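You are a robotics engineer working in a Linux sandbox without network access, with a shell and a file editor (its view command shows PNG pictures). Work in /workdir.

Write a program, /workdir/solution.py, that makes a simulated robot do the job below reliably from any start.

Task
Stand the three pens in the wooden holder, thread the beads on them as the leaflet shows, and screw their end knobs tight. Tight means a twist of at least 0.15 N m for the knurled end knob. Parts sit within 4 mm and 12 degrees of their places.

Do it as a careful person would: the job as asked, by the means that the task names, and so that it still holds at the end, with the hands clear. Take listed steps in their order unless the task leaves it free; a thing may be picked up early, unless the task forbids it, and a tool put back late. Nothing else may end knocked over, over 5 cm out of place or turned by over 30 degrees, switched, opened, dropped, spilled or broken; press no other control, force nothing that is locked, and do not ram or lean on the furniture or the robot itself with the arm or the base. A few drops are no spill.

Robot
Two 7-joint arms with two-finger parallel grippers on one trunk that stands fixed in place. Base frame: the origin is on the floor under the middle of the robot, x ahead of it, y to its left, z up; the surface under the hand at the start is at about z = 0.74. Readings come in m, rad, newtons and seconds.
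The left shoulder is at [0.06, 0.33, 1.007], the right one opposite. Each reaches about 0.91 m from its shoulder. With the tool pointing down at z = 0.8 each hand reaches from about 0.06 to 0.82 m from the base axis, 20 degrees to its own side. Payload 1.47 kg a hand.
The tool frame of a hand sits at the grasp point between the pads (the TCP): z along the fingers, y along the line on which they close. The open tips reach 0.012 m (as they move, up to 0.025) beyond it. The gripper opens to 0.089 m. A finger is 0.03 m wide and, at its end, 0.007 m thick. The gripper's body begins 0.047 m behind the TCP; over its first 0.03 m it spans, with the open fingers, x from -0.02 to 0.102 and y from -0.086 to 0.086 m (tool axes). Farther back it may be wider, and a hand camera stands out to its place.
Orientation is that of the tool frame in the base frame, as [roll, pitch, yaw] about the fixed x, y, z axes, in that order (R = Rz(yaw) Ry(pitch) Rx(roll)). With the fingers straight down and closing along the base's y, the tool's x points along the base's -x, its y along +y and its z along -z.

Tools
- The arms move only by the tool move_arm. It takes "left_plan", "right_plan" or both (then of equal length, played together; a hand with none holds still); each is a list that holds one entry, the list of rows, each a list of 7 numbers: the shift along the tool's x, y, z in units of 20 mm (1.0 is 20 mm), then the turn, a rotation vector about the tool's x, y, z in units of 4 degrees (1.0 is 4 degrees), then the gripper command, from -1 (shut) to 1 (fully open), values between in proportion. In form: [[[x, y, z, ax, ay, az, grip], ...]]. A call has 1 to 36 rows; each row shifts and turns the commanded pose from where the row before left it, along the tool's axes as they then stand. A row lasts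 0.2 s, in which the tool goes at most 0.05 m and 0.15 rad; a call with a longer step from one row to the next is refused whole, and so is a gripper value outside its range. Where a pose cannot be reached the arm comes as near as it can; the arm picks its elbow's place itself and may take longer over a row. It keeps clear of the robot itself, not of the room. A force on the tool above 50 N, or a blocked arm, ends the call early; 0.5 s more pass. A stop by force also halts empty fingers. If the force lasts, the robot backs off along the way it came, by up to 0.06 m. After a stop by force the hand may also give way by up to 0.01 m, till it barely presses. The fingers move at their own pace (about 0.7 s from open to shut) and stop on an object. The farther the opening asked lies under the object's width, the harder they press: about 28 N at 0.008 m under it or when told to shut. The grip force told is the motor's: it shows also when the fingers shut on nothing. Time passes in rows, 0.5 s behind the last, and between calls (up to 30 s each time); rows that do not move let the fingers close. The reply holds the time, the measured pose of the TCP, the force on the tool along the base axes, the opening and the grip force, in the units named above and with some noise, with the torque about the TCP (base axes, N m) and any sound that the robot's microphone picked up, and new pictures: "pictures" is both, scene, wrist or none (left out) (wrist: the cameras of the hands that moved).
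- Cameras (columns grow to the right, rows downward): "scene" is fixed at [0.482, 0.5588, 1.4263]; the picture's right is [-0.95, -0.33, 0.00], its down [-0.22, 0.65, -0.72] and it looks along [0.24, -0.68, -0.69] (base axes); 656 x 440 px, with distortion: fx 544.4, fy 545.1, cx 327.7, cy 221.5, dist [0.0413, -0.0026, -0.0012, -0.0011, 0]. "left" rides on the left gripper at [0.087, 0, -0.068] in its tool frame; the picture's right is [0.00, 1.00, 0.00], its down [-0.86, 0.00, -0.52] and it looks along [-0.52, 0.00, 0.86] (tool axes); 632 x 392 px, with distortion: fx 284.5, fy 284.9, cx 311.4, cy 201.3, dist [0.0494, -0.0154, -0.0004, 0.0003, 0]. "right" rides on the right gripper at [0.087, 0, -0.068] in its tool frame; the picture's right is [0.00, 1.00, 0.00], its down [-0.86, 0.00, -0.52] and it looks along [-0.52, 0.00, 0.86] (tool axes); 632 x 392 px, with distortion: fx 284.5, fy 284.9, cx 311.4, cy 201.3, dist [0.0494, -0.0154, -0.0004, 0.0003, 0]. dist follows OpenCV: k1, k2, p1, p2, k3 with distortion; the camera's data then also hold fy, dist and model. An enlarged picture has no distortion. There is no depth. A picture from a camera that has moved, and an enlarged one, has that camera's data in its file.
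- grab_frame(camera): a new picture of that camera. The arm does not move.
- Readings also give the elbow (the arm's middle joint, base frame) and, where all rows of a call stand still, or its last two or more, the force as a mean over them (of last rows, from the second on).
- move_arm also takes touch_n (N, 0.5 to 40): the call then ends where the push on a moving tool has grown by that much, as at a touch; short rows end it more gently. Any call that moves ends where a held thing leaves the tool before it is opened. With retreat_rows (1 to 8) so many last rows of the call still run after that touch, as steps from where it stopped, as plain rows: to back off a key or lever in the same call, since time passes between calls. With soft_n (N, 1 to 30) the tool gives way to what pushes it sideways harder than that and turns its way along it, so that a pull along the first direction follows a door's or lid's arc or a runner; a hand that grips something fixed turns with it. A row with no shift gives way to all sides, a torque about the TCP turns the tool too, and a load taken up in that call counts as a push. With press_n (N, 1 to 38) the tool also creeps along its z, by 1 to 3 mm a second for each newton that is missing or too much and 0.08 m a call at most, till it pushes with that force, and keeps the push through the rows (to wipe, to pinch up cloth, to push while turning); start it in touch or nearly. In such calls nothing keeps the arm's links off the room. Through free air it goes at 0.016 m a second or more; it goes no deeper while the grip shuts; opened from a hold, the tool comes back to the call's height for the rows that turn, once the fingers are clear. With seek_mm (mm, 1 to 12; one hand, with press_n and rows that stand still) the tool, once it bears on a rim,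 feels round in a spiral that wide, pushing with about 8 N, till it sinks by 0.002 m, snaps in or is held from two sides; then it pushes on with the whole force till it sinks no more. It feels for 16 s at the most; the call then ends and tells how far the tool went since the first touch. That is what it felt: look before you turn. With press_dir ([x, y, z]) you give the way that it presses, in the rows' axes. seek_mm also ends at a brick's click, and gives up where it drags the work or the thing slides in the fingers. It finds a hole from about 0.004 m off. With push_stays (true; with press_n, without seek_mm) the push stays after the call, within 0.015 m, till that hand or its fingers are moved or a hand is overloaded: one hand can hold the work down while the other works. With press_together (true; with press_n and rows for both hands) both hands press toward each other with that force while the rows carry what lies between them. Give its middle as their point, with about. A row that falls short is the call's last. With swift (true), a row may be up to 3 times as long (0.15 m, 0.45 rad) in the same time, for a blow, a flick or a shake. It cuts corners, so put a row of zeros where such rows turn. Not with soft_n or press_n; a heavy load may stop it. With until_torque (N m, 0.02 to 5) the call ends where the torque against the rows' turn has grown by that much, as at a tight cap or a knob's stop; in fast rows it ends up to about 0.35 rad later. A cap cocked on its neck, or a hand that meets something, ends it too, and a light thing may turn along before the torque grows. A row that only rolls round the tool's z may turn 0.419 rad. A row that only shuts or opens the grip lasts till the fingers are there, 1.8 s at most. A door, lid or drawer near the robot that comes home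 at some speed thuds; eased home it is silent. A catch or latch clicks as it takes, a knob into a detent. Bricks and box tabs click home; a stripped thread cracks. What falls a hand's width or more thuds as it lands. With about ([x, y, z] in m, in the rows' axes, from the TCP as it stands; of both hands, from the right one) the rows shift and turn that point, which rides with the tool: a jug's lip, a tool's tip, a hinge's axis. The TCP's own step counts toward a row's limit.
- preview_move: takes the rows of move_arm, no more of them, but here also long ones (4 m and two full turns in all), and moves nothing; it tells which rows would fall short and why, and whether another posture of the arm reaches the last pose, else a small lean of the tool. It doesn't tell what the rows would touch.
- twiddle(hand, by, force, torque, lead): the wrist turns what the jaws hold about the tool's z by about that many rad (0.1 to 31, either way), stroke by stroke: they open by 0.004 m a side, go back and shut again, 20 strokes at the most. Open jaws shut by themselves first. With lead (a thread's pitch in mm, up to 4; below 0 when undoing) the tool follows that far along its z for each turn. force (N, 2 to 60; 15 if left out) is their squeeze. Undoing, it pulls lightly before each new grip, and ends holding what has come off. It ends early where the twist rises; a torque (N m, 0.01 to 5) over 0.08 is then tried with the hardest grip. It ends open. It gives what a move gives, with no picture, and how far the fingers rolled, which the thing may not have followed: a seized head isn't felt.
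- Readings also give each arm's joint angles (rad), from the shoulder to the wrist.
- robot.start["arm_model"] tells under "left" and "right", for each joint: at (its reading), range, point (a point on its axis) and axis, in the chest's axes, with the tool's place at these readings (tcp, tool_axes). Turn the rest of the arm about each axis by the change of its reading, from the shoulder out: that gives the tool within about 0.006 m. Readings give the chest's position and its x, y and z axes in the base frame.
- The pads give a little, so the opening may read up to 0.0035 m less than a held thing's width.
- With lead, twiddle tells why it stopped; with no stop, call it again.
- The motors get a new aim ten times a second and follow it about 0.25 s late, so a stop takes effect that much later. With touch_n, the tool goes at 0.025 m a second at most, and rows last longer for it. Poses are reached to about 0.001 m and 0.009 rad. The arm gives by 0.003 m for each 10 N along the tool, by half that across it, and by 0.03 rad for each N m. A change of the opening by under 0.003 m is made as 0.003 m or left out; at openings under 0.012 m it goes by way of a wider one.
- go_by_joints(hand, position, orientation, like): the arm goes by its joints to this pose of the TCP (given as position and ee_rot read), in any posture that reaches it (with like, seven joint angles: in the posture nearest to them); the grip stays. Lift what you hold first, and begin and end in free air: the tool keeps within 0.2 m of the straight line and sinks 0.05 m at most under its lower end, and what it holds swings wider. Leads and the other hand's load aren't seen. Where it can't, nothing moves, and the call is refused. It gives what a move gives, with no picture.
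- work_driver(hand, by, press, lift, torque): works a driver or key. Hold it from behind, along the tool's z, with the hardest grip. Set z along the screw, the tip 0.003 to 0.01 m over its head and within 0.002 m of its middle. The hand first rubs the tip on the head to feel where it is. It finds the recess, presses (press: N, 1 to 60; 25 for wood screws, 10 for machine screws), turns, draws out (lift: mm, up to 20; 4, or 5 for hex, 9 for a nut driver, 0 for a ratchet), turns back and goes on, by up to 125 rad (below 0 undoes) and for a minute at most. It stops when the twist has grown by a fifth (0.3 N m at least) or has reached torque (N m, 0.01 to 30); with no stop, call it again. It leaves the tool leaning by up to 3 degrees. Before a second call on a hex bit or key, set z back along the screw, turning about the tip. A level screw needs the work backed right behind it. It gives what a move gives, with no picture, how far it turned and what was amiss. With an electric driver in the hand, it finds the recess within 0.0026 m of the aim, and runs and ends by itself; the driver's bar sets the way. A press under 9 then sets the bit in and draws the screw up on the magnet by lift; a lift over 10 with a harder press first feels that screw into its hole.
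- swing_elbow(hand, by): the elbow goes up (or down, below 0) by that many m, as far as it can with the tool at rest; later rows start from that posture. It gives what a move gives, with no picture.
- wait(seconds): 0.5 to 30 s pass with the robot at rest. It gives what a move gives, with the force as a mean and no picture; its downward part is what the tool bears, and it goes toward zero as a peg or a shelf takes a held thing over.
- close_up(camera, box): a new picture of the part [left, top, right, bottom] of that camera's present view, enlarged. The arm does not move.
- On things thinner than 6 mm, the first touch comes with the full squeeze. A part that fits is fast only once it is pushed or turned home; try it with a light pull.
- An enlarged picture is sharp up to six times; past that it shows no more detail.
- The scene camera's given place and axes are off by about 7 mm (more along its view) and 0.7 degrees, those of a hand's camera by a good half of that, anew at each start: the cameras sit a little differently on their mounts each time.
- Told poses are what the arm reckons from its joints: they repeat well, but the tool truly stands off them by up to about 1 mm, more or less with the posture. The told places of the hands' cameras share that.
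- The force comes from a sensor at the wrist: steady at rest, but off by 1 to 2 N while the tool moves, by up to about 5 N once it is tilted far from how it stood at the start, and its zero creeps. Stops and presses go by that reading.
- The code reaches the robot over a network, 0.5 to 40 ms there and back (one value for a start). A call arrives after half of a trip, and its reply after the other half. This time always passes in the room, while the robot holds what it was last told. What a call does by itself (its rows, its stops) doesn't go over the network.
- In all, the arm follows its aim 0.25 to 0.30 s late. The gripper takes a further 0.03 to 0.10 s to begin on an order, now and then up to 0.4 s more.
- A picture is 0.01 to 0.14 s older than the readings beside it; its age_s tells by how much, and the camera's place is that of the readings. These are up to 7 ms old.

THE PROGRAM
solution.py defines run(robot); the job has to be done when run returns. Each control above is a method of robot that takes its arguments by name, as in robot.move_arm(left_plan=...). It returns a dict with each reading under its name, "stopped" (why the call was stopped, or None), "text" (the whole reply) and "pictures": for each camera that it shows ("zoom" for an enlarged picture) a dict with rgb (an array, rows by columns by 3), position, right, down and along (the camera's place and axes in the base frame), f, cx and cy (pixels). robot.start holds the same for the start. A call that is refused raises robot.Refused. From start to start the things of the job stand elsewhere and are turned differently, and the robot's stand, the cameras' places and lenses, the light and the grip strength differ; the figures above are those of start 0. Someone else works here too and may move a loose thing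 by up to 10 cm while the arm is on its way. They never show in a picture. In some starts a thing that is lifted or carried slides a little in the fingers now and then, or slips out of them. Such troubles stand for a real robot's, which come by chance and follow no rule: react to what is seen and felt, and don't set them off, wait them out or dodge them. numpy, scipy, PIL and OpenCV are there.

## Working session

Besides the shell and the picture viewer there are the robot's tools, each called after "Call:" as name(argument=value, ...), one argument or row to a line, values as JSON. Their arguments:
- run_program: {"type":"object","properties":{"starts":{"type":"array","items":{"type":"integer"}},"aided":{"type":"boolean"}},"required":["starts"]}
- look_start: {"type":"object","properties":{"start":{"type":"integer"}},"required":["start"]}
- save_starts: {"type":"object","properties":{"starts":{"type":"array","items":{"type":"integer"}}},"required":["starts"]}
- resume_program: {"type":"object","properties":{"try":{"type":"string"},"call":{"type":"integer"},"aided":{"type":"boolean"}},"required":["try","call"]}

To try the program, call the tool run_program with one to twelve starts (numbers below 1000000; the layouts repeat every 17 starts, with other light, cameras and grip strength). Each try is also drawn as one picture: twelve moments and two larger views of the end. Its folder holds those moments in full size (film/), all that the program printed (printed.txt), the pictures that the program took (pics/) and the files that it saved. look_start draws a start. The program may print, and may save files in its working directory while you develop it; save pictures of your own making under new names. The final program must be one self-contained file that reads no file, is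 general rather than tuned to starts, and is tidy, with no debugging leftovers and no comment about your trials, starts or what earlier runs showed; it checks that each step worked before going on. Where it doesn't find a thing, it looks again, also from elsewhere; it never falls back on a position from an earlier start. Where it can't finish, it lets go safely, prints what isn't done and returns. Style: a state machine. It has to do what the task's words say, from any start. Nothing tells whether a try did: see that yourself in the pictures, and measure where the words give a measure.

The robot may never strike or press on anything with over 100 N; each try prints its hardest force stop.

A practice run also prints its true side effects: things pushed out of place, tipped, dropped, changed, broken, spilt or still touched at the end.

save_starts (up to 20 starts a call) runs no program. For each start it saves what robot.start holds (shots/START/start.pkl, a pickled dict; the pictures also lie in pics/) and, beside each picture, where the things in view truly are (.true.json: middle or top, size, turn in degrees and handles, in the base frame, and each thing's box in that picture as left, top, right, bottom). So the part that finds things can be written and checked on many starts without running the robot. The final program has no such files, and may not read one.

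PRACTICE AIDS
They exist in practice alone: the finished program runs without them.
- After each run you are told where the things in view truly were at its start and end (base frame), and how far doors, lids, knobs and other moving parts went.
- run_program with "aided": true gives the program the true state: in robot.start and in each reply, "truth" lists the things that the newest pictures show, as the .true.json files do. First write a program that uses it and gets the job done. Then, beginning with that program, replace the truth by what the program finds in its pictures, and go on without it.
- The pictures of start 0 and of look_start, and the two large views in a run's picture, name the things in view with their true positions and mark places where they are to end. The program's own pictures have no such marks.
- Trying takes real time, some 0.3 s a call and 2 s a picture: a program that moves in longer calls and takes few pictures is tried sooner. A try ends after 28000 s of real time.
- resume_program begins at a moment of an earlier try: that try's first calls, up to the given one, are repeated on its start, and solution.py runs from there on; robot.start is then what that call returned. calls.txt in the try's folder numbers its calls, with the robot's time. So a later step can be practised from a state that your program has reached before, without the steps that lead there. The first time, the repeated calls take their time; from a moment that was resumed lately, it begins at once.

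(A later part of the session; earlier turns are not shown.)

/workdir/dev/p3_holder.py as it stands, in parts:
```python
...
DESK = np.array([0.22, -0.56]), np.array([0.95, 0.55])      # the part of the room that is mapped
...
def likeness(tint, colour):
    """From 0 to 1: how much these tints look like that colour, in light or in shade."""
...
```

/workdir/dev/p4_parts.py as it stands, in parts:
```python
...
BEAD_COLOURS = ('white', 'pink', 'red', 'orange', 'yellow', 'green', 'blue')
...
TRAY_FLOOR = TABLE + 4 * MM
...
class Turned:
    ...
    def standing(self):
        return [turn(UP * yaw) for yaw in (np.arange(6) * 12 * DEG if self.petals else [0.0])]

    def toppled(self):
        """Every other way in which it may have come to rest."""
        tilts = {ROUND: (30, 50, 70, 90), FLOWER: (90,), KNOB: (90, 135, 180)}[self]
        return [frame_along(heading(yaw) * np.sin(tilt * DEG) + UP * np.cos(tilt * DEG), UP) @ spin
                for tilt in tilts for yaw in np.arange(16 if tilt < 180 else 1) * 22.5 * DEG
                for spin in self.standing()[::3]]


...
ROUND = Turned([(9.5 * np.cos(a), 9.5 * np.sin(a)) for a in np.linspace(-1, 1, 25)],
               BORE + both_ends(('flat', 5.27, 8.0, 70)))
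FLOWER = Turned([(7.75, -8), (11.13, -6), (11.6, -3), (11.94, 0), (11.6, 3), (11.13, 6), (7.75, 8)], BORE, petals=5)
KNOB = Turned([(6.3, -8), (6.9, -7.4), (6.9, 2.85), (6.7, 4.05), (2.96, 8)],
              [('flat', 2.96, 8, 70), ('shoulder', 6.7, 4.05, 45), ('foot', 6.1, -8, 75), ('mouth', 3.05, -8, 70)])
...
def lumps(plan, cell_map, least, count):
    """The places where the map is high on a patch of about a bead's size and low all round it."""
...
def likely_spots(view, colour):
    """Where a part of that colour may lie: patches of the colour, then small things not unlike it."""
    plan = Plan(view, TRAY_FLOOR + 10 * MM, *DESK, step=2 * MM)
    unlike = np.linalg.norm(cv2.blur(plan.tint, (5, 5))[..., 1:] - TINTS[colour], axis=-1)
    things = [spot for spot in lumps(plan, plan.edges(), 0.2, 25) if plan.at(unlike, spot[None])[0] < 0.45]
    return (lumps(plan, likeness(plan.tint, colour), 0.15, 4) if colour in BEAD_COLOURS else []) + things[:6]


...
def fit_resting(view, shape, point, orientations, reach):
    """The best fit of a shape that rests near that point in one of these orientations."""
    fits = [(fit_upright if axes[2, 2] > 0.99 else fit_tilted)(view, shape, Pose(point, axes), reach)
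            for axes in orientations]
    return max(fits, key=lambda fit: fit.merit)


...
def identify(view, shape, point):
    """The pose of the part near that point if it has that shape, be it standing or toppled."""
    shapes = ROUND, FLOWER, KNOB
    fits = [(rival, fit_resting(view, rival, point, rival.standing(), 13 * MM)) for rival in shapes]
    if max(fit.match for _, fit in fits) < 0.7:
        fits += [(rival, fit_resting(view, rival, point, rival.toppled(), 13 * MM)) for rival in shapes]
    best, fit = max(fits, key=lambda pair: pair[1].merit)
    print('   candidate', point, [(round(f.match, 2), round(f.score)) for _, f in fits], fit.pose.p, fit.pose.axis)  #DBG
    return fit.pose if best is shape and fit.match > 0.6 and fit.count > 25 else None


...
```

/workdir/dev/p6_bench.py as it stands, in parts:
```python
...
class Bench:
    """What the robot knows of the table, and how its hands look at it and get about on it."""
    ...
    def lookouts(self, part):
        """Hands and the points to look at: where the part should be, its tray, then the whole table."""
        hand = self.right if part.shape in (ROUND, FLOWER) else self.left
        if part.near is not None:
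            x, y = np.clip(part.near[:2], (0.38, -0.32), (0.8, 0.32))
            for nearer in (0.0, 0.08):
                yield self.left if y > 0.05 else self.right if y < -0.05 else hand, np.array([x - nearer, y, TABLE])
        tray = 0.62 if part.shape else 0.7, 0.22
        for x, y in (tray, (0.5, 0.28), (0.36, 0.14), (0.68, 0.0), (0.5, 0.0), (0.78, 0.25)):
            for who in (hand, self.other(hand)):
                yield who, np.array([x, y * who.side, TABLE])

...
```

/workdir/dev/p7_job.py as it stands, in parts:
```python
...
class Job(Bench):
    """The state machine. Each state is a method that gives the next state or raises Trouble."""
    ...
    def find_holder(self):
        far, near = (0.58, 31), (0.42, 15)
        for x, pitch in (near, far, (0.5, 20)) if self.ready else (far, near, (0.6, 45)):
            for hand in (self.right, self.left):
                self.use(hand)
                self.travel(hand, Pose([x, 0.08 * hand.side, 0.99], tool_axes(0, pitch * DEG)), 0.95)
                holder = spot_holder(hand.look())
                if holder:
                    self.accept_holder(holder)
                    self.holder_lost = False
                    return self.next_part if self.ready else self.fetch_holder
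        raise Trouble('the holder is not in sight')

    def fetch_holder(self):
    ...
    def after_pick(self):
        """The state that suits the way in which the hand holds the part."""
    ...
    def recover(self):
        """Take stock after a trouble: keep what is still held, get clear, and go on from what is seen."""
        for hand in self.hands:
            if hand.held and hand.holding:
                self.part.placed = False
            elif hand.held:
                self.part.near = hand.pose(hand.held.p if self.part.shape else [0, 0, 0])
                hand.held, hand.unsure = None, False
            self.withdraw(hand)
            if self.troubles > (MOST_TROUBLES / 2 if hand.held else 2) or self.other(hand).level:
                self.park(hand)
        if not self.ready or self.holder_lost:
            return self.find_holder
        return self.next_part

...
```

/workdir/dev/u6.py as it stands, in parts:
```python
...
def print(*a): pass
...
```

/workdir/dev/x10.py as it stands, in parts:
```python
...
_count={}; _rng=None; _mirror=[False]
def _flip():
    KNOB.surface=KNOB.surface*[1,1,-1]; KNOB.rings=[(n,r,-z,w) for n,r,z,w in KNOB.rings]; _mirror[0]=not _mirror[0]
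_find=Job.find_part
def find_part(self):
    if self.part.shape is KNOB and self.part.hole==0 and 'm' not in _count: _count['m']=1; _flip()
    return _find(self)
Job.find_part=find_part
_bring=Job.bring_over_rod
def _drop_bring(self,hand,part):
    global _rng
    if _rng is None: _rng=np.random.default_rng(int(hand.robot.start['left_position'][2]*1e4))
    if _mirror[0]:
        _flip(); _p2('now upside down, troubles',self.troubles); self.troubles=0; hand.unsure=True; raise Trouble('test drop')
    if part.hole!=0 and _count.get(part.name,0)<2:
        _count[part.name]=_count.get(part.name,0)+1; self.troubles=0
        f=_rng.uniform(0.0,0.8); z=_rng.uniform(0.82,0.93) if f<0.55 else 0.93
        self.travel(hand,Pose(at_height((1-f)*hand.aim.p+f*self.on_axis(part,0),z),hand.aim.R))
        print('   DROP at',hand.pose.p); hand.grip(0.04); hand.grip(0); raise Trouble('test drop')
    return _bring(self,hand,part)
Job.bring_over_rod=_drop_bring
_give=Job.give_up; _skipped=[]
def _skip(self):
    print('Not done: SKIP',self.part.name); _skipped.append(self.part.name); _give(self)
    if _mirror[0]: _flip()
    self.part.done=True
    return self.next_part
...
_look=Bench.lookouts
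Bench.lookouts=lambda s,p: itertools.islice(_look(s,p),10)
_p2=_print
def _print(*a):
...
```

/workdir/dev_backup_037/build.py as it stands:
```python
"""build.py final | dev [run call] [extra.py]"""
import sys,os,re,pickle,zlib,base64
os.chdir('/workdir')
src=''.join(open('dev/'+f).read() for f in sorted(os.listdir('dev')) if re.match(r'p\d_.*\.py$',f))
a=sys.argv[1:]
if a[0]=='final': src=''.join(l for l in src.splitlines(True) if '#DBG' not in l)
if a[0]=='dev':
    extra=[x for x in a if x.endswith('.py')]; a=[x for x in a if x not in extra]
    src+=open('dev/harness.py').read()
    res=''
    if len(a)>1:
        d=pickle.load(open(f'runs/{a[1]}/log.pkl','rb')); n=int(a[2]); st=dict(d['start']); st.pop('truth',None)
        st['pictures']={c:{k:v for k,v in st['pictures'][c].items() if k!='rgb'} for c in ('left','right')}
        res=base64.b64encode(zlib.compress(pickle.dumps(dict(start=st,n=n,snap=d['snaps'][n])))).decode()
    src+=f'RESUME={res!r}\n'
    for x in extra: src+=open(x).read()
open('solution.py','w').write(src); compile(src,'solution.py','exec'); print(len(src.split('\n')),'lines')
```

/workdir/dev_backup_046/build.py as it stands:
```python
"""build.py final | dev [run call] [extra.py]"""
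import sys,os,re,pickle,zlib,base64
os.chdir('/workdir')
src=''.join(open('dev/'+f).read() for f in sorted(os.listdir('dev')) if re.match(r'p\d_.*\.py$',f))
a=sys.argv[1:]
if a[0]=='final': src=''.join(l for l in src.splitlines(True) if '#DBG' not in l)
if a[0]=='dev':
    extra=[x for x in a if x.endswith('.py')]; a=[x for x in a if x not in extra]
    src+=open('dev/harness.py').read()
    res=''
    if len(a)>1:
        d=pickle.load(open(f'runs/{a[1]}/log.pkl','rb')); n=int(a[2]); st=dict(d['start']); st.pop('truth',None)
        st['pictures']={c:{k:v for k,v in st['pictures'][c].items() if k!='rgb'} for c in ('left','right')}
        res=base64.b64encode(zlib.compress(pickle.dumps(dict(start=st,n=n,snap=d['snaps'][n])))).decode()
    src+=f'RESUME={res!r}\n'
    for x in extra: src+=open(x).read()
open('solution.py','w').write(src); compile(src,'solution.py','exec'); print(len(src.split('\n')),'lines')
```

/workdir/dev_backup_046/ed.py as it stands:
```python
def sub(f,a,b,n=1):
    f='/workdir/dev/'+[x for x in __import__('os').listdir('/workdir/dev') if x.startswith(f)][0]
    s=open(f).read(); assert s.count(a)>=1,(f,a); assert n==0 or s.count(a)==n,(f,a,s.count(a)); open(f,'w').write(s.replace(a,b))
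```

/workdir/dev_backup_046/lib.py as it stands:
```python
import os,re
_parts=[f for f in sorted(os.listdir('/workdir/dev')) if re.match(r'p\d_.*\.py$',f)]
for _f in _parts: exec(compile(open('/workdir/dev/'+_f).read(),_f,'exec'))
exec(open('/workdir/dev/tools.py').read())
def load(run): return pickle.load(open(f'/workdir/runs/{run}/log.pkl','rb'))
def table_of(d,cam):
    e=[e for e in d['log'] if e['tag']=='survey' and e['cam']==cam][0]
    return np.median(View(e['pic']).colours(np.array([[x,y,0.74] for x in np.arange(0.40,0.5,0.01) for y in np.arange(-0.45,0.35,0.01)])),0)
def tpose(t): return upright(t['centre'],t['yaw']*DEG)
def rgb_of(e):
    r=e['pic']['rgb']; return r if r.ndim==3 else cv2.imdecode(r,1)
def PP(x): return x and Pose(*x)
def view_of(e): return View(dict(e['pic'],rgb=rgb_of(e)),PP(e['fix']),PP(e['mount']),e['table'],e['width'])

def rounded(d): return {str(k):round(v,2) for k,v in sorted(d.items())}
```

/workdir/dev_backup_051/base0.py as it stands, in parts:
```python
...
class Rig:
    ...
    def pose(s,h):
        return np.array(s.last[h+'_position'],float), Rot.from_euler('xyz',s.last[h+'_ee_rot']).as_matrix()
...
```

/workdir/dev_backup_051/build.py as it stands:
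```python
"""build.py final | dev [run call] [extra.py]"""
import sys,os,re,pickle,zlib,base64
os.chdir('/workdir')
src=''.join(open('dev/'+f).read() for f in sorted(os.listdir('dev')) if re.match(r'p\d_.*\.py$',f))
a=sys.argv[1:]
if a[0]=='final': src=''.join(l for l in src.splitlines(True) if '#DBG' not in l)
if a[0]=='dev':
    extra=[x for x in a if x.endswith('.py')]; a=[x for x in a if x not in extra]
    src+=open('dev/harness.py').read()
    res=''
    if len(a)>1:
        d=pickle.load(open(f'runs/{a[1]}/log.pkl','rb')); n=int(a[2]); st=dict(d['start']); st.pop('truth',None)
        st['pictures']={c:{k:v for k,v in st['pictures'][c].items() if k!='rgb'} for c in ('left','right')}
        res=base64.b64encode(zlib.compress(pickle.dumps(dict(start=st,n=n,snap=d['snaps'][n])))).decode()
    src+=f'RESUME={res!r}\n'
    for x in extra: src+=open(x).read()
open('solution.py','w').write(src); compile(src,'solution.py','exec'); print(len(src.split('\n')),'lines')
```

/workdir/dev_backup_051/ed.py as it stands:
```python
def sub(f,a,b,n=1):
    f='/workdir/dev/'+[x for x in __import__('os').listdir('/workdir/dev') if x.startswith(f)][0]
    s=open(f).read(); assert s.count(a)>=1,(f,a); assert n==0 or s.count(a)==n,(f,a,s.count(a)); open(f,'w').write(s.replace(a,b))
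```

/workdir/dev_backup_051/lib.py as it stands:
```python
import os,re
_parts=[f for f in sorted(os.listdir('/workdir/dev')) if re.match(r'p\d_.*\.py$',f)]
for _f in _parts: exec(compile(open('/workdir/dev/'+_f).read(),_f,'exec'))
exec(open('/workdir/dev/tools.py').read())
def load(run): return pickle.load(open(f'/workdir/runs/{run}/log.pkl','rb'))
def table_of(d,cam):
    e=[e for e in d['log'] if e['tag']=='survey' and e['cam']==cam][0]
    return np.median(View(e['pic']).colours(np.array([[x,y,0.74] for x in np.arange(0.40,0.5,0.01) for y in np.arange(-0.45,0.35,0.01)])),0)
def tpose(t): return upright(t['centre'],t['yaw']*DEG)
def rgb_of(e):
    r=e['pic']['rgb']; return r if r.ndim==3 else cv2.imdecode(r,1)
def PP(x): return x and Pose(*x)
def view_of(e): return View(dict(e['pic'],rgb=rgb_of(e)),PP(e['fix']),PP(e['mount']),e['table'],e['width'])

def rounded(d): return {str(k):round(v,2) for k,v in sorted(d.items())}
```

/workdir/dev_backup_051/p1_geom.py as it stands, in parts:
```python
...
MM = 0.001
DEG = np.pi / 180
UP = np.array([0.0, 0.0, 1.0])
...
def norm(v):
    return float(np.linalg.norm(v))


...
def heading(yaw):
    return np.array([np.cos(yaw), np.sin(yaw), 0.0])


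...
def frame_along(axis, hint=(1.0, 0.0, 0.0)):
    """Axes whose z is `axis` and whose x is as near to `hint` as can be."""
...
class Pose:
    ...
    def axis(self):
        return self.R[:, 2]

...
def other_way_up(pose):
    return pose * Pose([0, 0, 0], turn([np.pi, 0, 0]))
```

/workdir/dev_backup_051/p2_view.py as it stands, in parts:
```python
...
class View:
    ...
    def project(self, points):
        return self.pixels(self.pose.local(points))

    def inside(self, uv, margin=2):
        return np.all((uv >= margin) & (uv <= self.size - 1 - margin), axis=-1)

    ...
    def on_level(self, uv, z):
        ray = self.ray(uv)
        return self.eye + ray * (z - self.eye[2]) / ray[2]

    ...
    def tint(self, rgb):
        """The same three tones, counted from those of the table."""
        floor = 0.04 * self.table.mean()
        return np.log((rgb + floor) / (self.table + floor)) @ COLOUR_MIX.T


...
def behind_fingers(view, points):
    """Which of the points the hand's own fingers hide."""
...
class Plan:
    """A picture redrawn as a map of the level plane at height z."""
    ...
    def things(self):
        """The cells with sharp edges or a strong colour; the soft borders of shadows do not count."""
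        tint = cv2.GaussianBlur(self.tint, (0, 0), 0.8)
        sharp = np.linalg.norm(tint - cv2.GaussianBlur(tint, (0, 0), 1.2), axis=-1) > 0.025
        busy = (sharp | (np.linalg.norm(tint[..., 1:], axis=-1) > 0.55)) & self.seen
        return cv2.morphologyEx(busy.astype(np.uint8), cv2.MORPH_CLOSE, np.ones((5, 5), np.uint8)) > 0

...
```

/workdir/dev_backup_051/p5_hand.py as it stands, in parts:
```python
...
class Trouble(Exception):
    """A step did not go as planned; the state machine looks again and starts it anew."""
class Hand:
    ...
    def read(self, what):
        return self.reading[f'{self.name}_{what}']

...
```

```bash
cd /workdir && cat > /tmp/e5.py <<'EOF'
exec(open('dev/ed.py').read())
sub('p4',"""        tilts = {ROUND: (30, 50, 70, 90), FLOWER: (90,), KNOB: (90, 135, 180)}[self]
        return [frame_along(heading(yaw) * np.sin(tilt * DEG) + UP * np.cos(tilt * DEG), UP) @ spin
                for tilt in tilts for yaw in np.arange(16 if tilt < 180 else 1) * 22.5 * DEG
                for spin in self.standing()[::3]]
""","""        yaws_by_tilt = {ROUND: {30: 16, 50: 16, 70: 16, 90: 16}, FLOWER: {90: 24}, KNOB: {90: 48, 135: 24, 180: 1}}
        return [frame_along(heading(yaw) * np.sin(tilt * DEG) + UP * np.cos(tilt * DEG), UP) @ spin
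                for tilt, count in yaws_by_tilt[self].items() for yaw in np.arange(count) * 2 * np.pi / count
                for spin in self.standing()[::3]]
""")
sub('p4',"""    shapes = ROUND, FLOWER, KNOB
    fits = [(rival, fit_resting(view, rival, point, rival.standing(), 13 * MM)) for rival in shapes]
    if max(fit.match for _, fit in fits) < 0.7:
        fits += [(rival, fit_resting(view, rival, point, rival.toppled(), 13 * MM)) for rival in shapes]
""","""    fits = [(rival, fit_resting(view, rival, point, rival.standing(), 13 * MM)) for rival in (ROUND, FLOWER, KNOB)]
    if max(fit.match for _, fit in fits) < 0.7:
        fits += [(rival, fit_resting(view, rival, point, rival.toppled(), 13 * MM))
                 for rival in ((KNOB,) if shape is KNOB else (ROUND, FLOWER))]
""")
EOF
python /tmp/e5.py; sed -n 17,30p dev/p3_holder.py
cat > dev/u9.py <<'EOF'
exec(open('/workdir/dev/lib.py').read())
rows=[]
for run in ('034_start21','036_start28','038_start12','061_start18','061_start22','061_start3024'):
    d=load(run); seen=[]
    for i,e in enumerate(d['log']):
        if not e['truth'] or not e['tag'].endswith('candidates') or 'dist' not in e['pic']: continue
        v=view_of(e)
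        ks=[np.array(t['centre']) for t in e['truth'] if t['name'].startswith('knur') and t.get('tilt',0)>20 and t['centre'][2]<0.8]
        ks=[p for p in ks if v.inside(v.project(p),15) and not behind_fingers(v,p[None])[0] and not any(norm(p-a)<0.002 and norm(v.eye-b)<0.02 for a,b in seen)]
        if not ks: continue
        plan = Plan(v, TRAY_FLOOR + 10 * MM, *DESK, step=2 * MM)
        A=likely_spots(v,'grey'); B=lumps(plan, likeness(plan.tint,'grey'),0.08,4)
        blue=np.clip(-plan.tint[...,2]/0.25,0,1); C=lumps(plan,blue,0.1,4)
        for p in ks:
            seen.append((p,v.eye)); q=v.on_level(v.project(p),plan.z)
            rank=lambda L: next((k for k,s in enumerate(L) if norm(s-q)<0.011),-1)
            rows.append((run,i,rank(A),rank(B),rank(C),len(B),len(C)))
R=np.array([r[2:5] for r in rows]); print(len(R),(R>=0).sum(0),((R[:,0]>=0)|(R[:,1]>=0)).sum(),((R[:,0]>=0)|(R[:,2]>=0)).sum())
for run in sorted({r[0] for r in rows}): print(run,[r[1:5] for r in rows if r[0]==run])
EOF
time python dev/u9.py
```

```text
def likeness(tint, colour):
    """From 0 to 1: how much these tints look like that colour, in light or in shade."""
    wanted = np.array(TINTS[colour], np.float32)
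    size = norm(wanted)
    stronger = tint[..., 1:] @ wanted / size - size
    aside = tint[..., 1:] @ wanted[::-1].dot([[1, 0], [0, -1]]).astype(np.float32) / size
    like = np.exp(-0.5 * (stronger / (0.03 + 0.3 * size)) ** 2 - 0.5 * (aside / (0.04 + 0.11 * size)) ** 2)
    return (like * (tint[..., 0] > (-0.7 if colour == 'white' else -1.7))).astype(np.float32)


def hole_outline(eye):
    corners = hexagon(12.4 * MM)
    return [line('hole', 0.85 * corners[i - 1] + 0.15 * corners[i], 0.15 * corners[i - 1] + 0.85 * corners[i], 4)
            for i in range(6)]
74 [34 45 29] 55 48
034_start21 [(227, 1, 1, 2), (271, -1, -1, -1), (281, 0, 3, 3), (281, -1, -1, -1), (287, 0, 2, 3), (295, 0, 1, 1)]
036_start28 [(263, 2, 0, -1)]
038_start12 [(411, 2, 1, 0), (435, -1, 3, 2), (435, 0, 1, 1), (443, 2, 1, -1), (443, 0, 2, -1), (450, 0, 1, 3)]
061_start18 [(57, 0, 3, 2), (62, -1, 2, 2), (62, 0, -1, -1), (69, -1, 1, 1), (78, 0, 1, 2), (101, -1, 2, 2), (101, 0, -1, -1), (119, 2, -1, -1), (126, -1, 1, 1), (126, 0, 0, -1), (144, -1, 1, 0), (153, -1, 1, 0), (169, 0, 3, -1), (186, -1, 1, 2), (186, 0, 3, -1), (276, 0, -1, -1), (284, -1, 2, -1), (284, 0, 3, -1), (588, -1, 2, 2), (614, 0, 1, -1), (631, 0, 3, 3)]
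061_start22 [(65, 2, 3, 3), (72, 2, 3, 3), (85, 1, -1, -1), (85, -1, 3, -1), (94, 0, -1, -1), (94, -1, 3, 3), (103, 1, 1, 3), (103, -1, -1, -1), (113, -1, -1, -1), (113, -1, -1, -1), (123, -1, 1, -1), (123, -1, 2, -1), (144, 4, -1, -1), (144, -1, -1, -1), (154, -1, -1, -1), (154, 4, -1, -1), (405, 0, -1, -1), (405, -1, 3, -1), (414, 0, 3, -1), (414, -1, -1, -1), (513, 0, -1, -1), (513, -1, -1, -1), (522, 0, 3, 2), (522, 4, 2, 3)]
061_start3024 [(70, -1, -1, -1), (70, -1, -1, 2), (83, -1, -1, -1), (83, -1, -1, -1), (91, -1, -1, -1), (91, -1, -1, -1), (100, -1, 3, 3), (100, -1, 2, 2), (109, -1, 3, -1), (109, -1, -1, -1), (117, -1, -1, -1), (117, -1, 0, -1), (149, -1, 3, -1), (407, -1, -1, -1), (407, -1, 1, 3), (416, -1, -1, -1)]
real	0m6.899s
user	0m6.874s
sys	0m0.265s
```

```bash
cd /workdir && cat > /tmp/e6.py <<'EOF'
exec(open('dev/ed.py').read())
sub('p4',"""    return (lumps(plan, likeness(plan.tint, colour), 0.15, 4) if colour in BEAD_COLOURS else []) + things[:6]
""","""    return lumps(plan, likeness(plan.tint, colour), 0.08, 4) + things[:6]
""")
sub('p6',"""        if part.near is not None:
            x, y = np.clip(part.near[:2], (0.38, -0.32), (0.8, 0.32))
""","""        places = [part.near] + [self.last_drop] * (self.last_drop is not part.near)
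        for x, y in [np.clip(place[:2], (0.38, -0.32), (0.8, 0.32)) for place in places if place is not None]:
""")
sub('p6','''where the part should be, its tray, then the whole table."""''','''where the part should be, where one fell, its tray, the whole table."""''')
sub('p6',"""        self.holder_lost = False

    def other""","""        self.holder_lost = False
        self.last_drop = None       # where a part last left the fingers by itself

    def other""")
sub('p7',"""                self.part.near = hand.pose(hand.held.p if self.part.shape else [0, 0, 0])
""","""                self.part.near = self.last_drop = hand.pose(hand.held.p if self.part.shape else [0, 0, 0])
""")
s=open('dev/x10.py').read()
a=s.index('def _flip():'); b=s.index('_bring=Job.bring_over_rod')
s=s[:a]+'''_find=Job.find_part
def find_part(self):
    if self.part.shape is KNOB and self.part.hole==1 and 'm' not in _count: _count['m']=1; _mirror[0]=True
    return _find(self)
Job.find_part=find_part
_tg=Bench.turned_grasp
def turned_grasp(self,hand,part):
    was=part.pose
    if _mirror[0] and was.axis[2]<0.9: part.pose=other_way_up(was)
    g=_tg(self,hand,part); part.pose=was; return g
Bench.turned_grasp=turned_grasp
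_pick=Job.pick_turned
def pick_turned(self):
    nxt=_pick(self)
    if _mirror[0]: self.hand.held=other_way_up(self.hand.held); nxt=self.after_pick()
    print('   picked',self.hand.held.axis,self.hand.held.p/MM)
    return nxt
Job.pick_turned=pick_turned
'''+s[b:]
s=s.replace("_flip(); _p2('now upside down, troubles',self.troubles); self.troubles=0; hand.unsure=True; raise Trouble('test drop')","_mirror[0]=False; _p2('now upside down, troubles',self.troubles); self.troubles=0")
s=s.replace("if part.hole!=0 and","if part.hole!=1 and").replace("    if _mirror[0]: _flip()\n","    _mirror[0]=False\n")
s=s.replace("itertools.islice(_look(s,p),10)","itertools.islice(_look(s,p),10)\nMOST_TROUBLES=12")
open('dev/x10.py','w').write(s)
EOF
python /tmp/e6.py && python dev/build.py dev dev/x10.py
```

```text
2284 lines
```

Call:
run_program(
  starts=[3024,18,22],
  aided=true,
)

```text
start 3024: the program ran to its end; ended at 1010 s after 631 calls; force stops 0; side effects: none; picture: runs/062_start3024/film.png
truly, at the start (base frame, m): wooden pen holder middle [0.696, 0.073, 0.761], turned 174.0 degrees; pink bead pen middle [0.663, 0.236, 0.758], turned 1.0 degrees; white round bead middle [0.641, -0.213, 0.752], turned -96.0 degrees; red flower bead middle [0.591, -0.116, 0.752], turned -96.0 degrees; yellow round bead middle [0.696, -0.265, 0.752], turned -96.0 degrees; teal bead pen middle [0.664, 0.18, 0.758], turned 1.0 degrees; orange round bead middle [0.577, -0.252, 0.752], turned -96.0 degrees; white flower bead middle [0.706, -0.175, 0.752], turned -96.0 degrees; blue round bead middle [0.651, -0.122, 0.752], turned -96.0 degrees; purple bead pen middle [0.663, 0.292, 0.758], turned 1.0 degrees; green round bead middle [0.587, -0.161, 0.752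], turned -96.0 degrees; yellow flower bead middle [0.636, -0.26, 0.752], turned -96.0 degrees; pink round bead middle [0.711, -0.128, 0.752], turned -96.0 degrees; knurled end knob middle [0.561, 0.291, 0.752], turned 91.0 degrees; knurled end knob middle [0.561, 0.235, 0.752], turned 91.0 degrees; knurled end knob middle [0.562, 0.179, 0.752], turned 91.0 degrees
truly, at the end (base frame, m): wooden pen holder middle [0.413, 0.017, 0.761], turned -164.0 degrees; pink bead pen middle [0.467, 0.033, 0.816], turned -107.0 degrees; white round bead middle [0.641, -0.213, 0.752], turned -96.0 degrees; red flower bead middle [0.591, -0.116, 0.752], turned -96.0 degrees; yellow round bead middle [0.696, -0.265, 0.752], turned -96.0 degrees; teal bead pen middle [0.413, 0.017, 0.816], turned -109.0 degrees; orange round bead middle [0.577, -0.252, 0.752], turned -96.0 degrees; white flower bead middle [0.706, -0.175, 0.752], turned -96.0 degrees; blue round bead middle [0.651, -0.122, 0.752], turned -96.0 degrees; purple bead pen middle [0.36, 0.001, 0.816], turned -104.0 degrees; green round bead middle [0.587, -0.161, 0.752], turned -96.0 degrees; yellow flower bead middle [0.636, -0.26, 0.752], turned -96.0 degrees; pink round bead middle [0.711, -0.128, 0.752], turned -96.0 degrees; knurled end knob middle [0.413, 0.017, 0.892], turned -97.0 degrees; knurled end knob middle [0.466, 0.034, 0.892], turned -63.0 degrees; knurled end knob middle [0.365, 0.168, 0.747], turned 168.0 degrees
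ON knob of the pink pen troubles 1
Trouble: left arm: stopped in row 9 (left hand): the held thing left the tool; the commanded pose is now the measured one. [278 start_knob knob of the teal pen t=398]
Trouble: left arm: stopped in row 9 (left hand): the held thing left the tool; the commanded pose is now the measured one. [311 lay_down knob of the teal pen t=449]
ON knob of the teal pen troubles 4
Trouble: left arm: stopped in row 13 (left hand): the held thing left the tool; the commanded pose is now the measured one. [483 lay_down knob of the purple pen t=731]
Not done: SKIP knob of the purple pen [623 give_up knob of the purple pen t=998]
test ended, skipped ['knob of the purple pen']

start 18: the program ran to its end; ended at 1431 s after 1217 calls; force stops 0; side effects: beading knob3 on the floor; picture: runs/062_start18/film.png
truly, at the start (base frame, m): wooden pen holder middle [0.66, -0.028, 0.761], turned -13.0 degrees; pink bead pen middle [0.727, 0.181, 0.758], turned 12.0 degrees; white round bead middle [0.703, -0.259, 0.752], turned -84.0 degrees; red flower bead middle [0.634, -0.174, 0.752], turned -84.0 degrees; yellow round bead middle [0.768, -0.298, 0.752], turned -84.0 degrees; teal bead pen middle [0.738, 0.126, 0.758], turned 12.0 degrees; orange round bead middle [0.649, -0.311, 0.752], turned -84.0 degrees; white flower bead middle [0.758, -0.207, 0.752], turned -84.0 degrees; blue round bead middle [0.693, -0.167, 0.752], turned -84.0 degrees; purple bead pen middle [0.715, 0.236, 0.758], turned 12.0 degrees; green round bead middle [0.639, -0.22, 0.752], turned -84.0 degrees; yellow flower bead middle [0.709, -0.305, 0.752], turned -84.0 degrees; pink round bead middle [0.753, -0.16, 0.752], turned -84.0 degrees; knurled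 end knob middle [0.615, 0.215, 0.752], turned 102.0 degrees; knurled end knob middle [0.627, 0.16, 0.752], turned 102.0 degrees; knurled end knob middle [0.639, 0.105, 0.752], turned 102.0 degrees
truly, at the end (base frame, m): wooden pen holder middle [0.414, 0.014, 0.761], turned 15.0 degrees; pink bead pen middle [0.359, -0.001, 0.816], turned -107.0 degrees; white round bead middle [0.703, -0.259, 0.752], turned -84.0 degrees; red flower bead middle [0.634, -0.174, 0.752], turned -84.0 degrees; yellow round bead middle [0.768, -0.298, 0.752], turned -84.0 degrees; teal bead pen middle [0.414, 0.014, 0.816], turned -105.0 degrees; orange round bead middle [0.649, -0.311, 0.752], turned -84.0 degrees; white flower bead middle [0.758, -0.207, 0.752], turned -84.0 degrees; blue round bead middle [0.693, -0.167, 0.752], turned -84.0 degrees; purple bead pen middle [0.468, 0.029, 0.816], turned -105.0 degrees; green round bead middle [0.639, -0.22, 0.752], turned -84.0 degrees; yellow flower bead middle [0.709, -0.305, 0.752], turned -84.0 degrees; pink round bead middle [0.753, -0.16, 0.752], turned -84.0 degrees; knurled end knob middle [0.358, -0.002, 0.892], turned 4.0 degrees; knurled end knob middle [0.39, 0.026, 0.789], turned 62.0 degrees; blue flower bead middle [0.644, -0.266, 0.752], turned -84.0 degrees
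Trouble: the holder was moved. [12 fetch_holder  t=19]
ON knob of the pink pen troubles 1
Trouble: the knob of the teal pen is nowhere in sight and in reach. [331 find_part knob of the teal pen t=479]
Trouble: the knob of the teal pen is not where it was. [474 pick_turned knob of the teal pen t=621]
Trouble: the knob of the teal pen is not where it was. [507 pick_turned knob of the teal pen t=656]
Trouble: the knob of the teal pen is not where it was. [607 pick_turned knob of the teal pen t=760]
Trouble: the knob of the teal pen is not where it was. [643 pick_turned knob of the teal pen t=804]
Trouble: the knob of the teal pen is nowhere in sight and in reach. [649 find_part knob of the teal pen t=820]
Not done: SKIP knob of the teal pen [777 give_up knob of the teal pen t=945]
Trouble: the knob of the purple pen is not where it was. [811 pick_turned knob of the purple pen t=984]
Trouble: the knob of the purple pen is nowhere in sight and in reach. [815 find_part knob of the purple pen t=995]
Trouble: the knob of the purple pen is not where it was. [1042 pick_turned knob of the purple pen t=1230]
Trouble: the knob of the purple pen is not where it was. [1077 pick_turned knob of the purple pen t=1271]
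Trouble: the knob of the purple pen is nowhere in sight and in reach. [1083 find_part knob of the purple pen t=1288]
Not done: SKIP knob of the purple pen [1209 give_up knob of the purple pen t=1409]
test ended, skipped ['knob of the teal pen', 'knob of the purple pen']

start 22: the program ran to its end; ended at 846 s after 644 calls; force stops 0; side effects: beading knob2 on the floor; picture: runs/062_start22/film.png
truly, at the start (base frame, m): wooden pen holder middle [0.643, -0.013, 0.761], turned 80.0 degrees; pink bead pen middle [0.64, 0.197, 0.758], turned 0.0 degrees; white round bead middle [0.602, -0.255, 0.752], turned -93.0 degrees; red flower bead middle [0.547, -0.16, 0.752], turned -93.0 degrees; yellow round bead middle [0.659, -0.304, 0.752], turned -93.0 degrees; teal bead pen middle [0.64, 0.141, 0.758], turned 0.0 degrees; orange round bead middle [0.539, -0.297, 0.752], turned -93.0 degrees; white flower bead middle [0.664, -0.213, 0.752], turned -93.0 degrees; blue round bead middle [0.607, -0.163, 0.752], turned -93.0 degrees; purple bead pen middle [0.64, 0.253, 0.758], turned 0.0 degrees; green round bead middle [0.544, -0.205, 0.752], turned -93.0 degrees; yellow flower bead middle [0.599, -0.301, 0.752], turned -93.0 degrees; pink round bead middle [0.667, -0.166, 0.752], turned -93.0 degrees; knurled end knob middle [0.538, 0.253, 0.752], turned 90.0 degrees; knurled end knob middle [0.538, 0.197, 0.752], turned 90.0 degrees; knurled end knob middle [0.538, 0.141, 0.752], turned 90.0 degrees
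truly, at the end (base frame, m): wooden pen holder middle [0.417, 0.02, 0.761], turned 16.0 degrees; pink bead pen middle [0.364, 0.004, 0.816], turned -104.0 degrees; white round bead middle [0.602, -0.255, 0.752], turned -93.0 degrees; red flower bead middle [0.547, -0.16, 0.752], turned -93.0 degrees; yellow round bead middle [0.659, -0.304, 0.752], turned -93.0 degrees; teal bead pen middle [0.417, 0.02, 0.816], turned -107.0 degrees; orange round bead middle [0.539, -0.297, 0.752], turned -93.0 degrees; white flower bead middle [0.664, -0.213, 0.752], turned -93.0 degrees; blue round bead middle [0.607, -0.163, 0.752], turned -93.0 degrees; purple bead pen middle [0.472, 0.035, 0.816], turned -104.0 degrees; green round bead middle [0.544, -0.205, 0.752], turned -93.0 degrees; yellow flower bead middle [0.599, -0.301, 0.752], turned -93.0 degrees; pink round bead middle [0.667, -0.166, 0.752], turned -93.0 degrees; knurled end knob middle [0.418, 0.02, 0.892], turned 39.0 degrees; knurled end knob middle [0.366, 0.004, 0.892], turned -64.0 degrees; black round bead middle [0.604, -0.209, 0.752], turned -93.0 degrees
Trouble: left arm: stopped in row 19 (left hand): the held thing left the tool; the commanded pose is now the measured one. [249 lay_down knob of the pink pen t=374]
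ON knob of the pink pen troubles 4
ON knob of the teal pen troubles 2
Trouble: the knob of the purple pen is nowhere in sight and in reach. [389 find_part knob of the purple pen t=586]
Trouble: the knob of the purple pen is nowhere in sight and in reach. [508 find_part knob of the purple pen t=705]
Trouble: left arm: the pose is out of reach. [638 pick_turned knob of the purple pen t=825]
Not done: SKIP knob of the purple pen [639 give_up knob of the purple pen t=838]
Trouble: left arm: the pose is out of reach. [641 finish  t=841]
test ended, skipped ['knob of the purple pen']
```

```bash
cd /workdir; sed -n '/DROP/,$p' runs/062_start3024/dbg.txt | grep -v "elbow\|swing\|candidate\|spot \|holder moved\|  rod\|depth\|  miss\|threaded" | cut -c1-150 | head -150
```

```text
   DROP at [0.515 0.137 0.849]
Trouble: test drop.
== 167 recover knob of the pink pen t=238
== 170 find_part knob of the pink pen t=241
== 173 pick_turned knob of the pink pen t=243
   part [ 0.232  0.71  -1.142] [561.723 179.465 752.796] [ 0.005 -0.004  1.   ] 0.92
   grasp left -83 [ 0.     0.    18.476] [ 0.  0. -1.]
   part [ 0.339 -0.443 -0.051] [562.062 179.022 752.745] [ 0.005 -0.012  1.   ] 0.54
   picked [ 0.002 -0.002 -1.   ] [-0.058  0.    18.335]
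== 181 start_knob knob of the pink pen t=253
   DROP at [0.505 0.091 0.93 ]
Trouble: test drop.
== 184 recover knob of the pink pen t=258
== 187 find_part knob of the pink pen t=261
== 190 pick_turned knob of the pink pen t=265
   part [ 0.184 -0.196  0.83 ] [519.711  78.101 749.773] [ 0.003 -0.     1.   ] 0.79
   grasp left 16 [ 0.     0.    18.458] [ 0.  0. -1.]
   part [ 0.448  0.742 -0.604] [520.159  78.843 749.168] [0.016 0.005 1.   ] 0.74
   picked [ 0.004 -0.006 -1.   ] [-0.725 -0.    18.567]
== 198 start_knob knob of the pink pen t=274
   held [-0.296 -0.353 18.453] [-0.725 -0.    18.567] [ 0.028 -0.008 -1.   ] 0.56 0.0137
   held [-0.854 -0.356 17.464] [-0.501 -0.354 18.667] [ 0.055 -0.01  -0.998] 0.8 0.0137
== 210 hold_pen knob of the pink pen t=292
== 210 find_part knob of the teal pen t=292
== 213 pick_turned knob of the teal pen t=298
   part [0.4   0.395 1.006] [560.509 291.353 753.459] [ 0.006 -0.008  1.   ] 0.85
   grasp left -77 [ 0.     0.    18.459] [ 0.  0. -1.]
   part [ 0.203  0.001 -1.032] [560.712 291.354 752.427] [ 0.005 -0.011  1.   ] 0.54
   picked [ 0.002 -0.001 -1.   ] [-0.155  0.    18.485]
== 221 start_knob knob of the teal pen t=308
   DROP at [0.553 0.279 0.852]
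Trouble: test drop.
== 224 recover knob of the teal pen t=312
== 227 find_part knob of the teal pen t=315
== 230 pick_turned knob of the teal pen t=318
   part [ 0.37   0.202 -0.   ] [555.446 255.779 751.791] [-0.805 -0.593  0.018] 0.69
   grasp left -4 [ 0.    0.   19.47] [ 0.  0. -1.]
   part [-0.32   0.4   -0.593] [555.126 256.179 751.198] [-0.8   -0.599  0.028] 0.65
   picked [-0.753  0.657 -0.034] [ 0.139 -0.    19.419]
== 238 lay_down knob of the teal pen t=330
== 245 find_part knob of the teal pen t=344
== 248 pick_turned knob of the teal pen t=348
   part [-0.649  0.039 -1.139] [364.415 173.703 750.31 ] [ 0.378 -0.925 -0.048] 0.69
   grasp left -68 [-10.     -0.     19.475] [ 0.  0. -1.]
   part [-0.149  0.613 -3.275] [364.266 174.316 747.035] [ 0.386 -0.922  0.035] 0.71
   picked [ 0.999 -0.013 -0.032] [-9.407  0.    19.35 ]
== 256 lay_down knob of the teal pen t=360
== 267 find_part knob of the teal pen t=385
== 270 pick_turned knob of the teal pen t=388
   part [-0.131  0.24  -0.36 ] [370.146 181.625 750.512] [ 0.009 -0.002  1.   ] 0.7
   grasp left -28 [ 0.     0.    18.433] [ 0.  0. -1.]
   part [ 0.653  0.224 -1.562] [370.799 181.849 748.949] [ 0.014 -0.004  1.   ] 0.75
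   picked [ 0.005 -0.008 -1.   ] [-0.462  0.    18.767]
== 278 start_knob knob of the teal pen t=398
   [call 279 move_arm stopped: stopped in row 9 (left hand): the held thing left the tool; the commanded pose is now the measured one]
Trouble: left arm: stopped in row 9 (left hand): the held thing left the tool; the commanded pose is now the measured one.
== 279 recover knob of the teal pen t=400
== 282 find_part knob of the teal pen t=403
== 285 pick_turned knob of the teal pen t=404
   part [ 0.471 -0.313 -0.388] [389.827  96.745 751.339] [ 0.608 -0.781 -0.141] 0.73
   grasp left -3 [ 0.     0.    19.274] [ 0.  0. -1.]
   part [ 0.732  1.177 -1.485] [390.559  97.922 749.854] [ 0.582 -0.809 -0.085] 0.55
   picked [0.622 0.781 0.053] [ 0.28  -0.    19.212]
== 293 lay_down knob of the teal pen t=419
== 300 find_part knob of the teal pen t=434
== 303 pick_turned knob of the teal pen t=437
   part [-0.33   0.429 -0.944] [369.855 177.036 750.655] [ 0.998  0.026 -0.056] 0.65
   grasp left 1 [-10.      0.     19.457] [ 0.  0. -1.]
   part [-0.097  0.077 -3.446] [369.757 177.113 747.209] [0.999 0.027 0.035] 0.74
   picked [ 0.999 -0.002 -0.035] [-10.261   0.     19.677]
== 311 lay_down knob of the teal pen t=449
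   [call 314 move_arm stopped: stopped in row 9 (left hand): the held thing left the tool; the commanded pose is now the measured one]
Trouble: left arm: stopped in row 9 (left hand): the held thing left the tool; the commanded pose is now the measured one.
== 314 recover knob of the teal pen t=454
== 319 find_part knob of the teal pen t=460
== 322 pick_turned knob of the teal pen t=462
   part [-0.205  0.107  0.938] [337.118 323.453 750.53 ] [0.014 0.001 1.   ] 0.86
   grasp left -16 [ 0.  -0.  21.3] [-0.167  0.047 -0.985]
   part [ 1.587  0.326 -0.631] [338.705 323.779 749.899] [-0.     0.001  1.   ] 0.74
   picked [-0.172 -0.002 -0.985] [-0.096 -0.    20.86 ]
== 330 start_knob knob of the teal pen t=472
   held [-0.308 -0.327 21.136] [-0.096 -0.    20.86 ] [-0.144 -0.005 -0.99 ] 0.96 0.0141
   held [-0.211 -0.338 21.032] [-0.095 -0.327 20.908] [-0.142  0.    -0.99 ] 0.78 0.0141
== 342 hold_pen knob of the teal pen t=489
== 342 find_part knob of the purple pen t=489
== 365 pick_turned knob of the purple pen t=508
   part [ 0.284 -7.263 -4.259] [548.971  76.613 749.596] [ 0.437 -0.898 -0.048] 0.73
   grasp left -44 [ 0.    0.   19.26] [ 0.  0. -1.]
   part [-0.421  0.169 -2.722] [548.55   76.782 746.874] [ 0.441 -0.896  0.052] 0.69
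   picked [-0.938 -0.344  0.047] [-0.556  0.    19.437]
== 373 lay_down knob of the purple pen t=526
== 380 find_part knob of the purple pen t=542
== 383 pick_turned knob of the purple pen t=545
   part [-1.079  1.703 -1.068] [367.394 183.979 749.654] [ 0.335 -0.939  0.08 ] 0.68
   grasp left 110 [-10.     -0.     19.401] [ 0.  0. -1.]
   part [ 0.177 -0.577 -1.923] [367.571 183.401 747.731] [ 0.347 -0.936  0.051] 0.69
   picked [ 0.999 -0.011  0.048] [-10.252   0.     19.688]
== 391 lay_down knob of the purple pen t=559
== 402 find_part knob of the purple pen t=585
== 405 pick_turned knob of the purple pen t=588
   part [-1.348 -3.948 -2.911] [367.872 164.174 748.822] [-0.164 -0.986 -0.018] 0.51
   grasp left 81 [-10.      0.     19.473] [ 0.  0. -1.]
   part [ 0.065  2.51  -0.612] [367.936 166.684 748.21 ] [-0.192 -0.963 -0.186] 0.49
   picked [ 0.98  -0.034 -0.197] [-10.079   0.     19.919]
== 413 lay_down knob of the purple pen t=606
   [call 416 ['left hand out of reach, approached as far as the arm can: row 1']]
   [call 418 ['left hand out of reach, approached as far as the arm can: row 1']]
   [call 420 ['left hand out of reach, approached as far as the arm can: row 1']]
   [call 421 ['left hand out of reach, approached as far as the arm can: row 1']]
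== 428 find_part knob of the purple pen t=635
== 431 pick_turned knob of the purple pen t=639
   part [-0.254  0.216 -0.338] [370.147 179.997 750.663] [ 0.013 -0.001  1.   ] 0.71
   grasp left -28 [ 0.     0.    18.423] [ 0.  0. -1.]
   part [ 0.203  0.307 -1.838] [370.35  180.303 748.825] [ 0.017 -0.006  1.   ] 0.77
   picked [0.002 0.002 1.   ] [ 0.17   0.    18.588]
== 439 lay_down knob of the purple pen t=648
== 450 find_part knob of the purple pen t=672
== 453 pick_turned knob of the purple pen t=676
   part [-0.527  0.072 -2.586] [370.091 178.377 748.927] [0.092 0.994 0.055] 0.71
   grasp left -95 [-10.     -0.     19.458] [ 0.  0. -1.]
   part [-0.102  0.607 -1.711] [369.989 178.984 747.216] [0.102 0.994 0.027] 0.64
   picked [1.    0.008 0.018] [-10.006   0.     19.745]
== 461 lay_down knob of the purple pen t=689
== 472 find_part knob of the purple pen t=714
== 475 pick_turned knob of the purple pen t=718
   part [-0.881 -0.021 -2.498] [369.582 167.695 749.354] [ 0.182  0.983 -0.013] 0.56
   grasp left -100 [-10.     -0.     19.505] [ 0.  0. -1.]
   part [ 0.373  0.711 -2.31 ] [369.955 168.406 747.043] [0.203 0.979 0.027] 0.62
   picked [ 1.    -0.003  0.02 ] [-10.207   0.     19.585]
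== 483 lay_down knob of the purple pen t=731
   [call 486 move_arm stopped: stopped in row 13 (left hand): the held thing left the tool; the commanded pose is now the measured one]
Trouble: left arm: stopped in row 13 (left hand): the held thing left the tool; the commanded pose is now the measured one.
== 486 recover knob of the purple pen t=738
   [call 490 ['left hand out of reach, approached as far as the arm can: row 1']]
== 492 find_part knob of the purple pen t=746
== 495 pick_turned knob of the purple pen t=749
   part [ 1.358 -1.051 -2.204] [433.749 180.591 749.34 ] [ 0.777 -0.628  0.028] 0.62
   grasp left -11 [ 0.     0.    19.525] [ 0.  0. -1.]
   part [-0.726  0.756 -1.697] [433.023 181.347 747.643] [ 0.781 -0.623  0.028] 0.67
   picked [-0.887 -0.462  0.023] [ 0.035  0.    19.998]
== 503 lay_down knob of the purple pen t=760
== 510 find_part knob of the purple pen t=775
== 513 pick_turned knob of the purple pen t=778
   part [ 0.219  0.609 -0.147] [370.972 180.091 751.834] [-0.15  -0.988 -0.033] 0.56
   grasp left 81 [-10.     -0.     19.365] [ 0.  0. -1.]
   part [-1.076  0.496 -3.891] [369.896 180.586 747.943] [-0.067 -0.998  0.016] 0.64
   picked [ 0.997 -0.071  0.035] [-9.999  0.    18.917]
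== 521 lay_down knob of the purple pen t=792
   [call 526 ['left hand out of reach, approached as far as the arm can: row 1']]
== 533 find_part knob of the purple pen t=817
```

```bash
cd /workdir && F='elbow\|swing\|candidate\|spot \|holder moved\|  rod\|depth\|  miss\|threaded'; sed -n '/DROP/,$p' runs/062_start22/dbg.txt | grep -v "$F" | cut -c1-170 | sed -n '/left the tool/,$p' | awk '/purple/ {p=1} p' | head -50; echo; grep -B12 -m1 "left the tool" runs/062_start22/dbg.txt | grep -v "$F"| cut -c1-150;  echo =========; sed -n '/knob of the teal/,$p' runs/062_start18/dbg.txt | grep -v "$F" | cut -c1-170 | head -60
```

```text
== 389 find_part knob of the purple pen t=586
Trouble: the knob of the purple pen is nowhere in sight and in reach.
== 504 recover knob of the purple pen t=694
== 508 find_part knob of the purple pen t=705
Trouble: the knob of the purple pen is nowhere in sight and in reach.
== 623 recover knob of the purple pen t=811
== 627 find_part knob of the purple pen t=823
== 638 pick_turned knob of the purple pen t=825
Trouble: left arm: the pose is out of reach.
== 639 give_up knob of the purple pen t=838
Not done: SKIP knob of the purple pen
== 641 finish  t=841
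Trouble: left arm: the pose is out of reach.
All three pens are done.

   [call 229 ['left hand out of reach, approached as far as the arm can: row 1']]
== 236 find_part knob of the pink pen t=344
== 239 pick_turned knob of the pink pen t=348
   part [ 2.257 -3.307  0.419] [376.821 188.686 751.587] [ 0.436 -0.9   -0.007] 0.69
   grasp left -64 [-10.     -0.     19.581] [ 0.  0. -1.]
   part [-2.237  2.077 -2.483] [374.583 190.763 749.104] [-0.452  0.892 -0.019] 0.58
   grasp left 116 [-10.      0.     19.296] [ 0.  0. -1.]
   part [-0.773  0.403 -1.171] [373.387 192.367 747.087] [-0.455  0.89   0.032] 0.78
   picked [ 0.999 -0.023 -0.027] [-9.739 -0.    19.56 ]
== 249 lay_down knob of the pink pen t=374
   [call 250 move_arm stopped: stopped in row 19 (left hand): the held thing left the tool; the commanded pose is now the measured one]
=========
== 242 find_part knob of the teal pen t=350
== 245 pick_turned knob of the teal pen t=355
   part [-0.824 -0.257  1.725] [637.127 105.785 752.985] [-0.001  0.003  1.   ] 0.94
   grasp left -71 [ 0.     0.    18.413] [ 0.  0. -1.]
   part [ 0.5    0.051 -0.474] [637.626 105.836 752.511] [-0.002 -0.01   1.   ] 0.61
   picked [-0.     0.004 -1.   ] [ 0.029 -0.    18.363]
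== 253 start_knob knob of the teal pen t=365
   DROP at [0.559 0.074 0.823]
Trouble: test drop.
== 256 recover knob of the teal pen t=369
== 259 find_part knob of the teal pen t=372
== 274 pick_turned knob of the teal pen t=385
   part [ 0.809  0.169 -0.415] [562.692  59.519 753.239] [-0.908 -0.419 -0.023] 0.69
   grasp left -14 [ 0.     0.    19.539] [ 0.  0. -1.]
   part [-0.459  2.375 -3.393] [562.233  61.894 749.847] [-0.904 -0.428 -0.01 ] 0.55
   picked [-0.759  0.651 -0.029] [ 0.353  0.    19.129]
== 282 lay_down knob of the teal pen t=398
   [call 285 ['left hand out of reach, approached as far as the arm can: row 1']]
== 290 find_part knob of the teal pen t=414
== 293 pick_turned knob of the teal pen t=418
   part [-1.539 -0.105  0.055] [363.213 169.924 751.004] [ 0.4   -0.915 -0.043] 0.81
   grasp left -66 [-10.      0.     19.488] [ 0.  0. -1.]
   part [ 0.162  1.347 -3.57 ] [363.375 171.27  747.434] [ 0.387 -0.921  0.043] 0.76
   picked [ 0.999  0.016 -0.044] [-10.485  -0.     19.74 ]
== 301 lay_down knob of the teal pen t=431
   [call 305 ['left hand out of reach, approached as far as the arm can: row 1']]
   [call 307 ['left hand out of reach, approached as far as the arm can: row 1']]
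== 314 find_part knob of the teal pen t=458
== 317 pick_turned knob of the teal pen t=462
   part [-0.879 -0.807 -0.55 ] [368.986 176.538 749.673] [-0.     0.001  1.   ] 0.79
   grasp left -28 [ 0.     0.    18.464] [ 0.  0. -1.]
   part [-0.471  2.009 -0.969] [368.515 178.547 748.704] [ 0.007 -0.009  1.   ] 0.81
   picked [-0.    -0.004 -1.   ] [-0.219  0.    18.769]
== 325 start_knob knob of the teal pen t=471
   DROP at [0.4   0.066 0.93 ]
Trouble: test drop.
== 328 recover knob of the teal pen t=476
== 331 find_part knob of the teal pen t=479
Trouble: the knob of the teal pen is nowhere in sight and in reach.
== 464 recover knob of the teal pen t=603
== 468 find_part knob of the teal pen t=618
== 474 pick_turned knob of the teal pen t=621
   part [ 5.489  2.989 -2.831] [591.049 241.476 753.608] [ 0.567 -0.398 -0.721] 0.27
Trouble: the knob of the teal pen is not where it was.
== 476 recover knob of the teal pen t=627
== 480 find_part knob of the teal pen t=635
== 507 pick_turned knob of the teal pen t=656
   part [ 3.705  0.541 -2.399] [591.553 242.227 752.043] [ 0.188 -0.804 -0.564] 0.26
Trouble: the knob of the teal pen is not where it was.
== 509 recover knob of the teal pen t=663
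== 513 find_part knob of the teal pen t=671
== 607 pick_turned knob of the teal pen t=760
   part [-5.445  3.201  3.547] [269.039 107.505 754.042] [-1.     0.005 -0.013] 0.28
Trouble: the knob of the teal pen is not where it was.
== 609 recover knob of the teal pen t=768
== 613 find_part knob of the teal pen t=779
== 643 pick_turned knob of the teal pen t=804
   part [ 2.215  3.148 -1.02 ] [589.776 243.802 753.867] [-0.936 -0.351 -0.003] 0.29
Trouble: the knob of the teal pen is not where it was.
== 645 recover knob of the teal pen t=812
```

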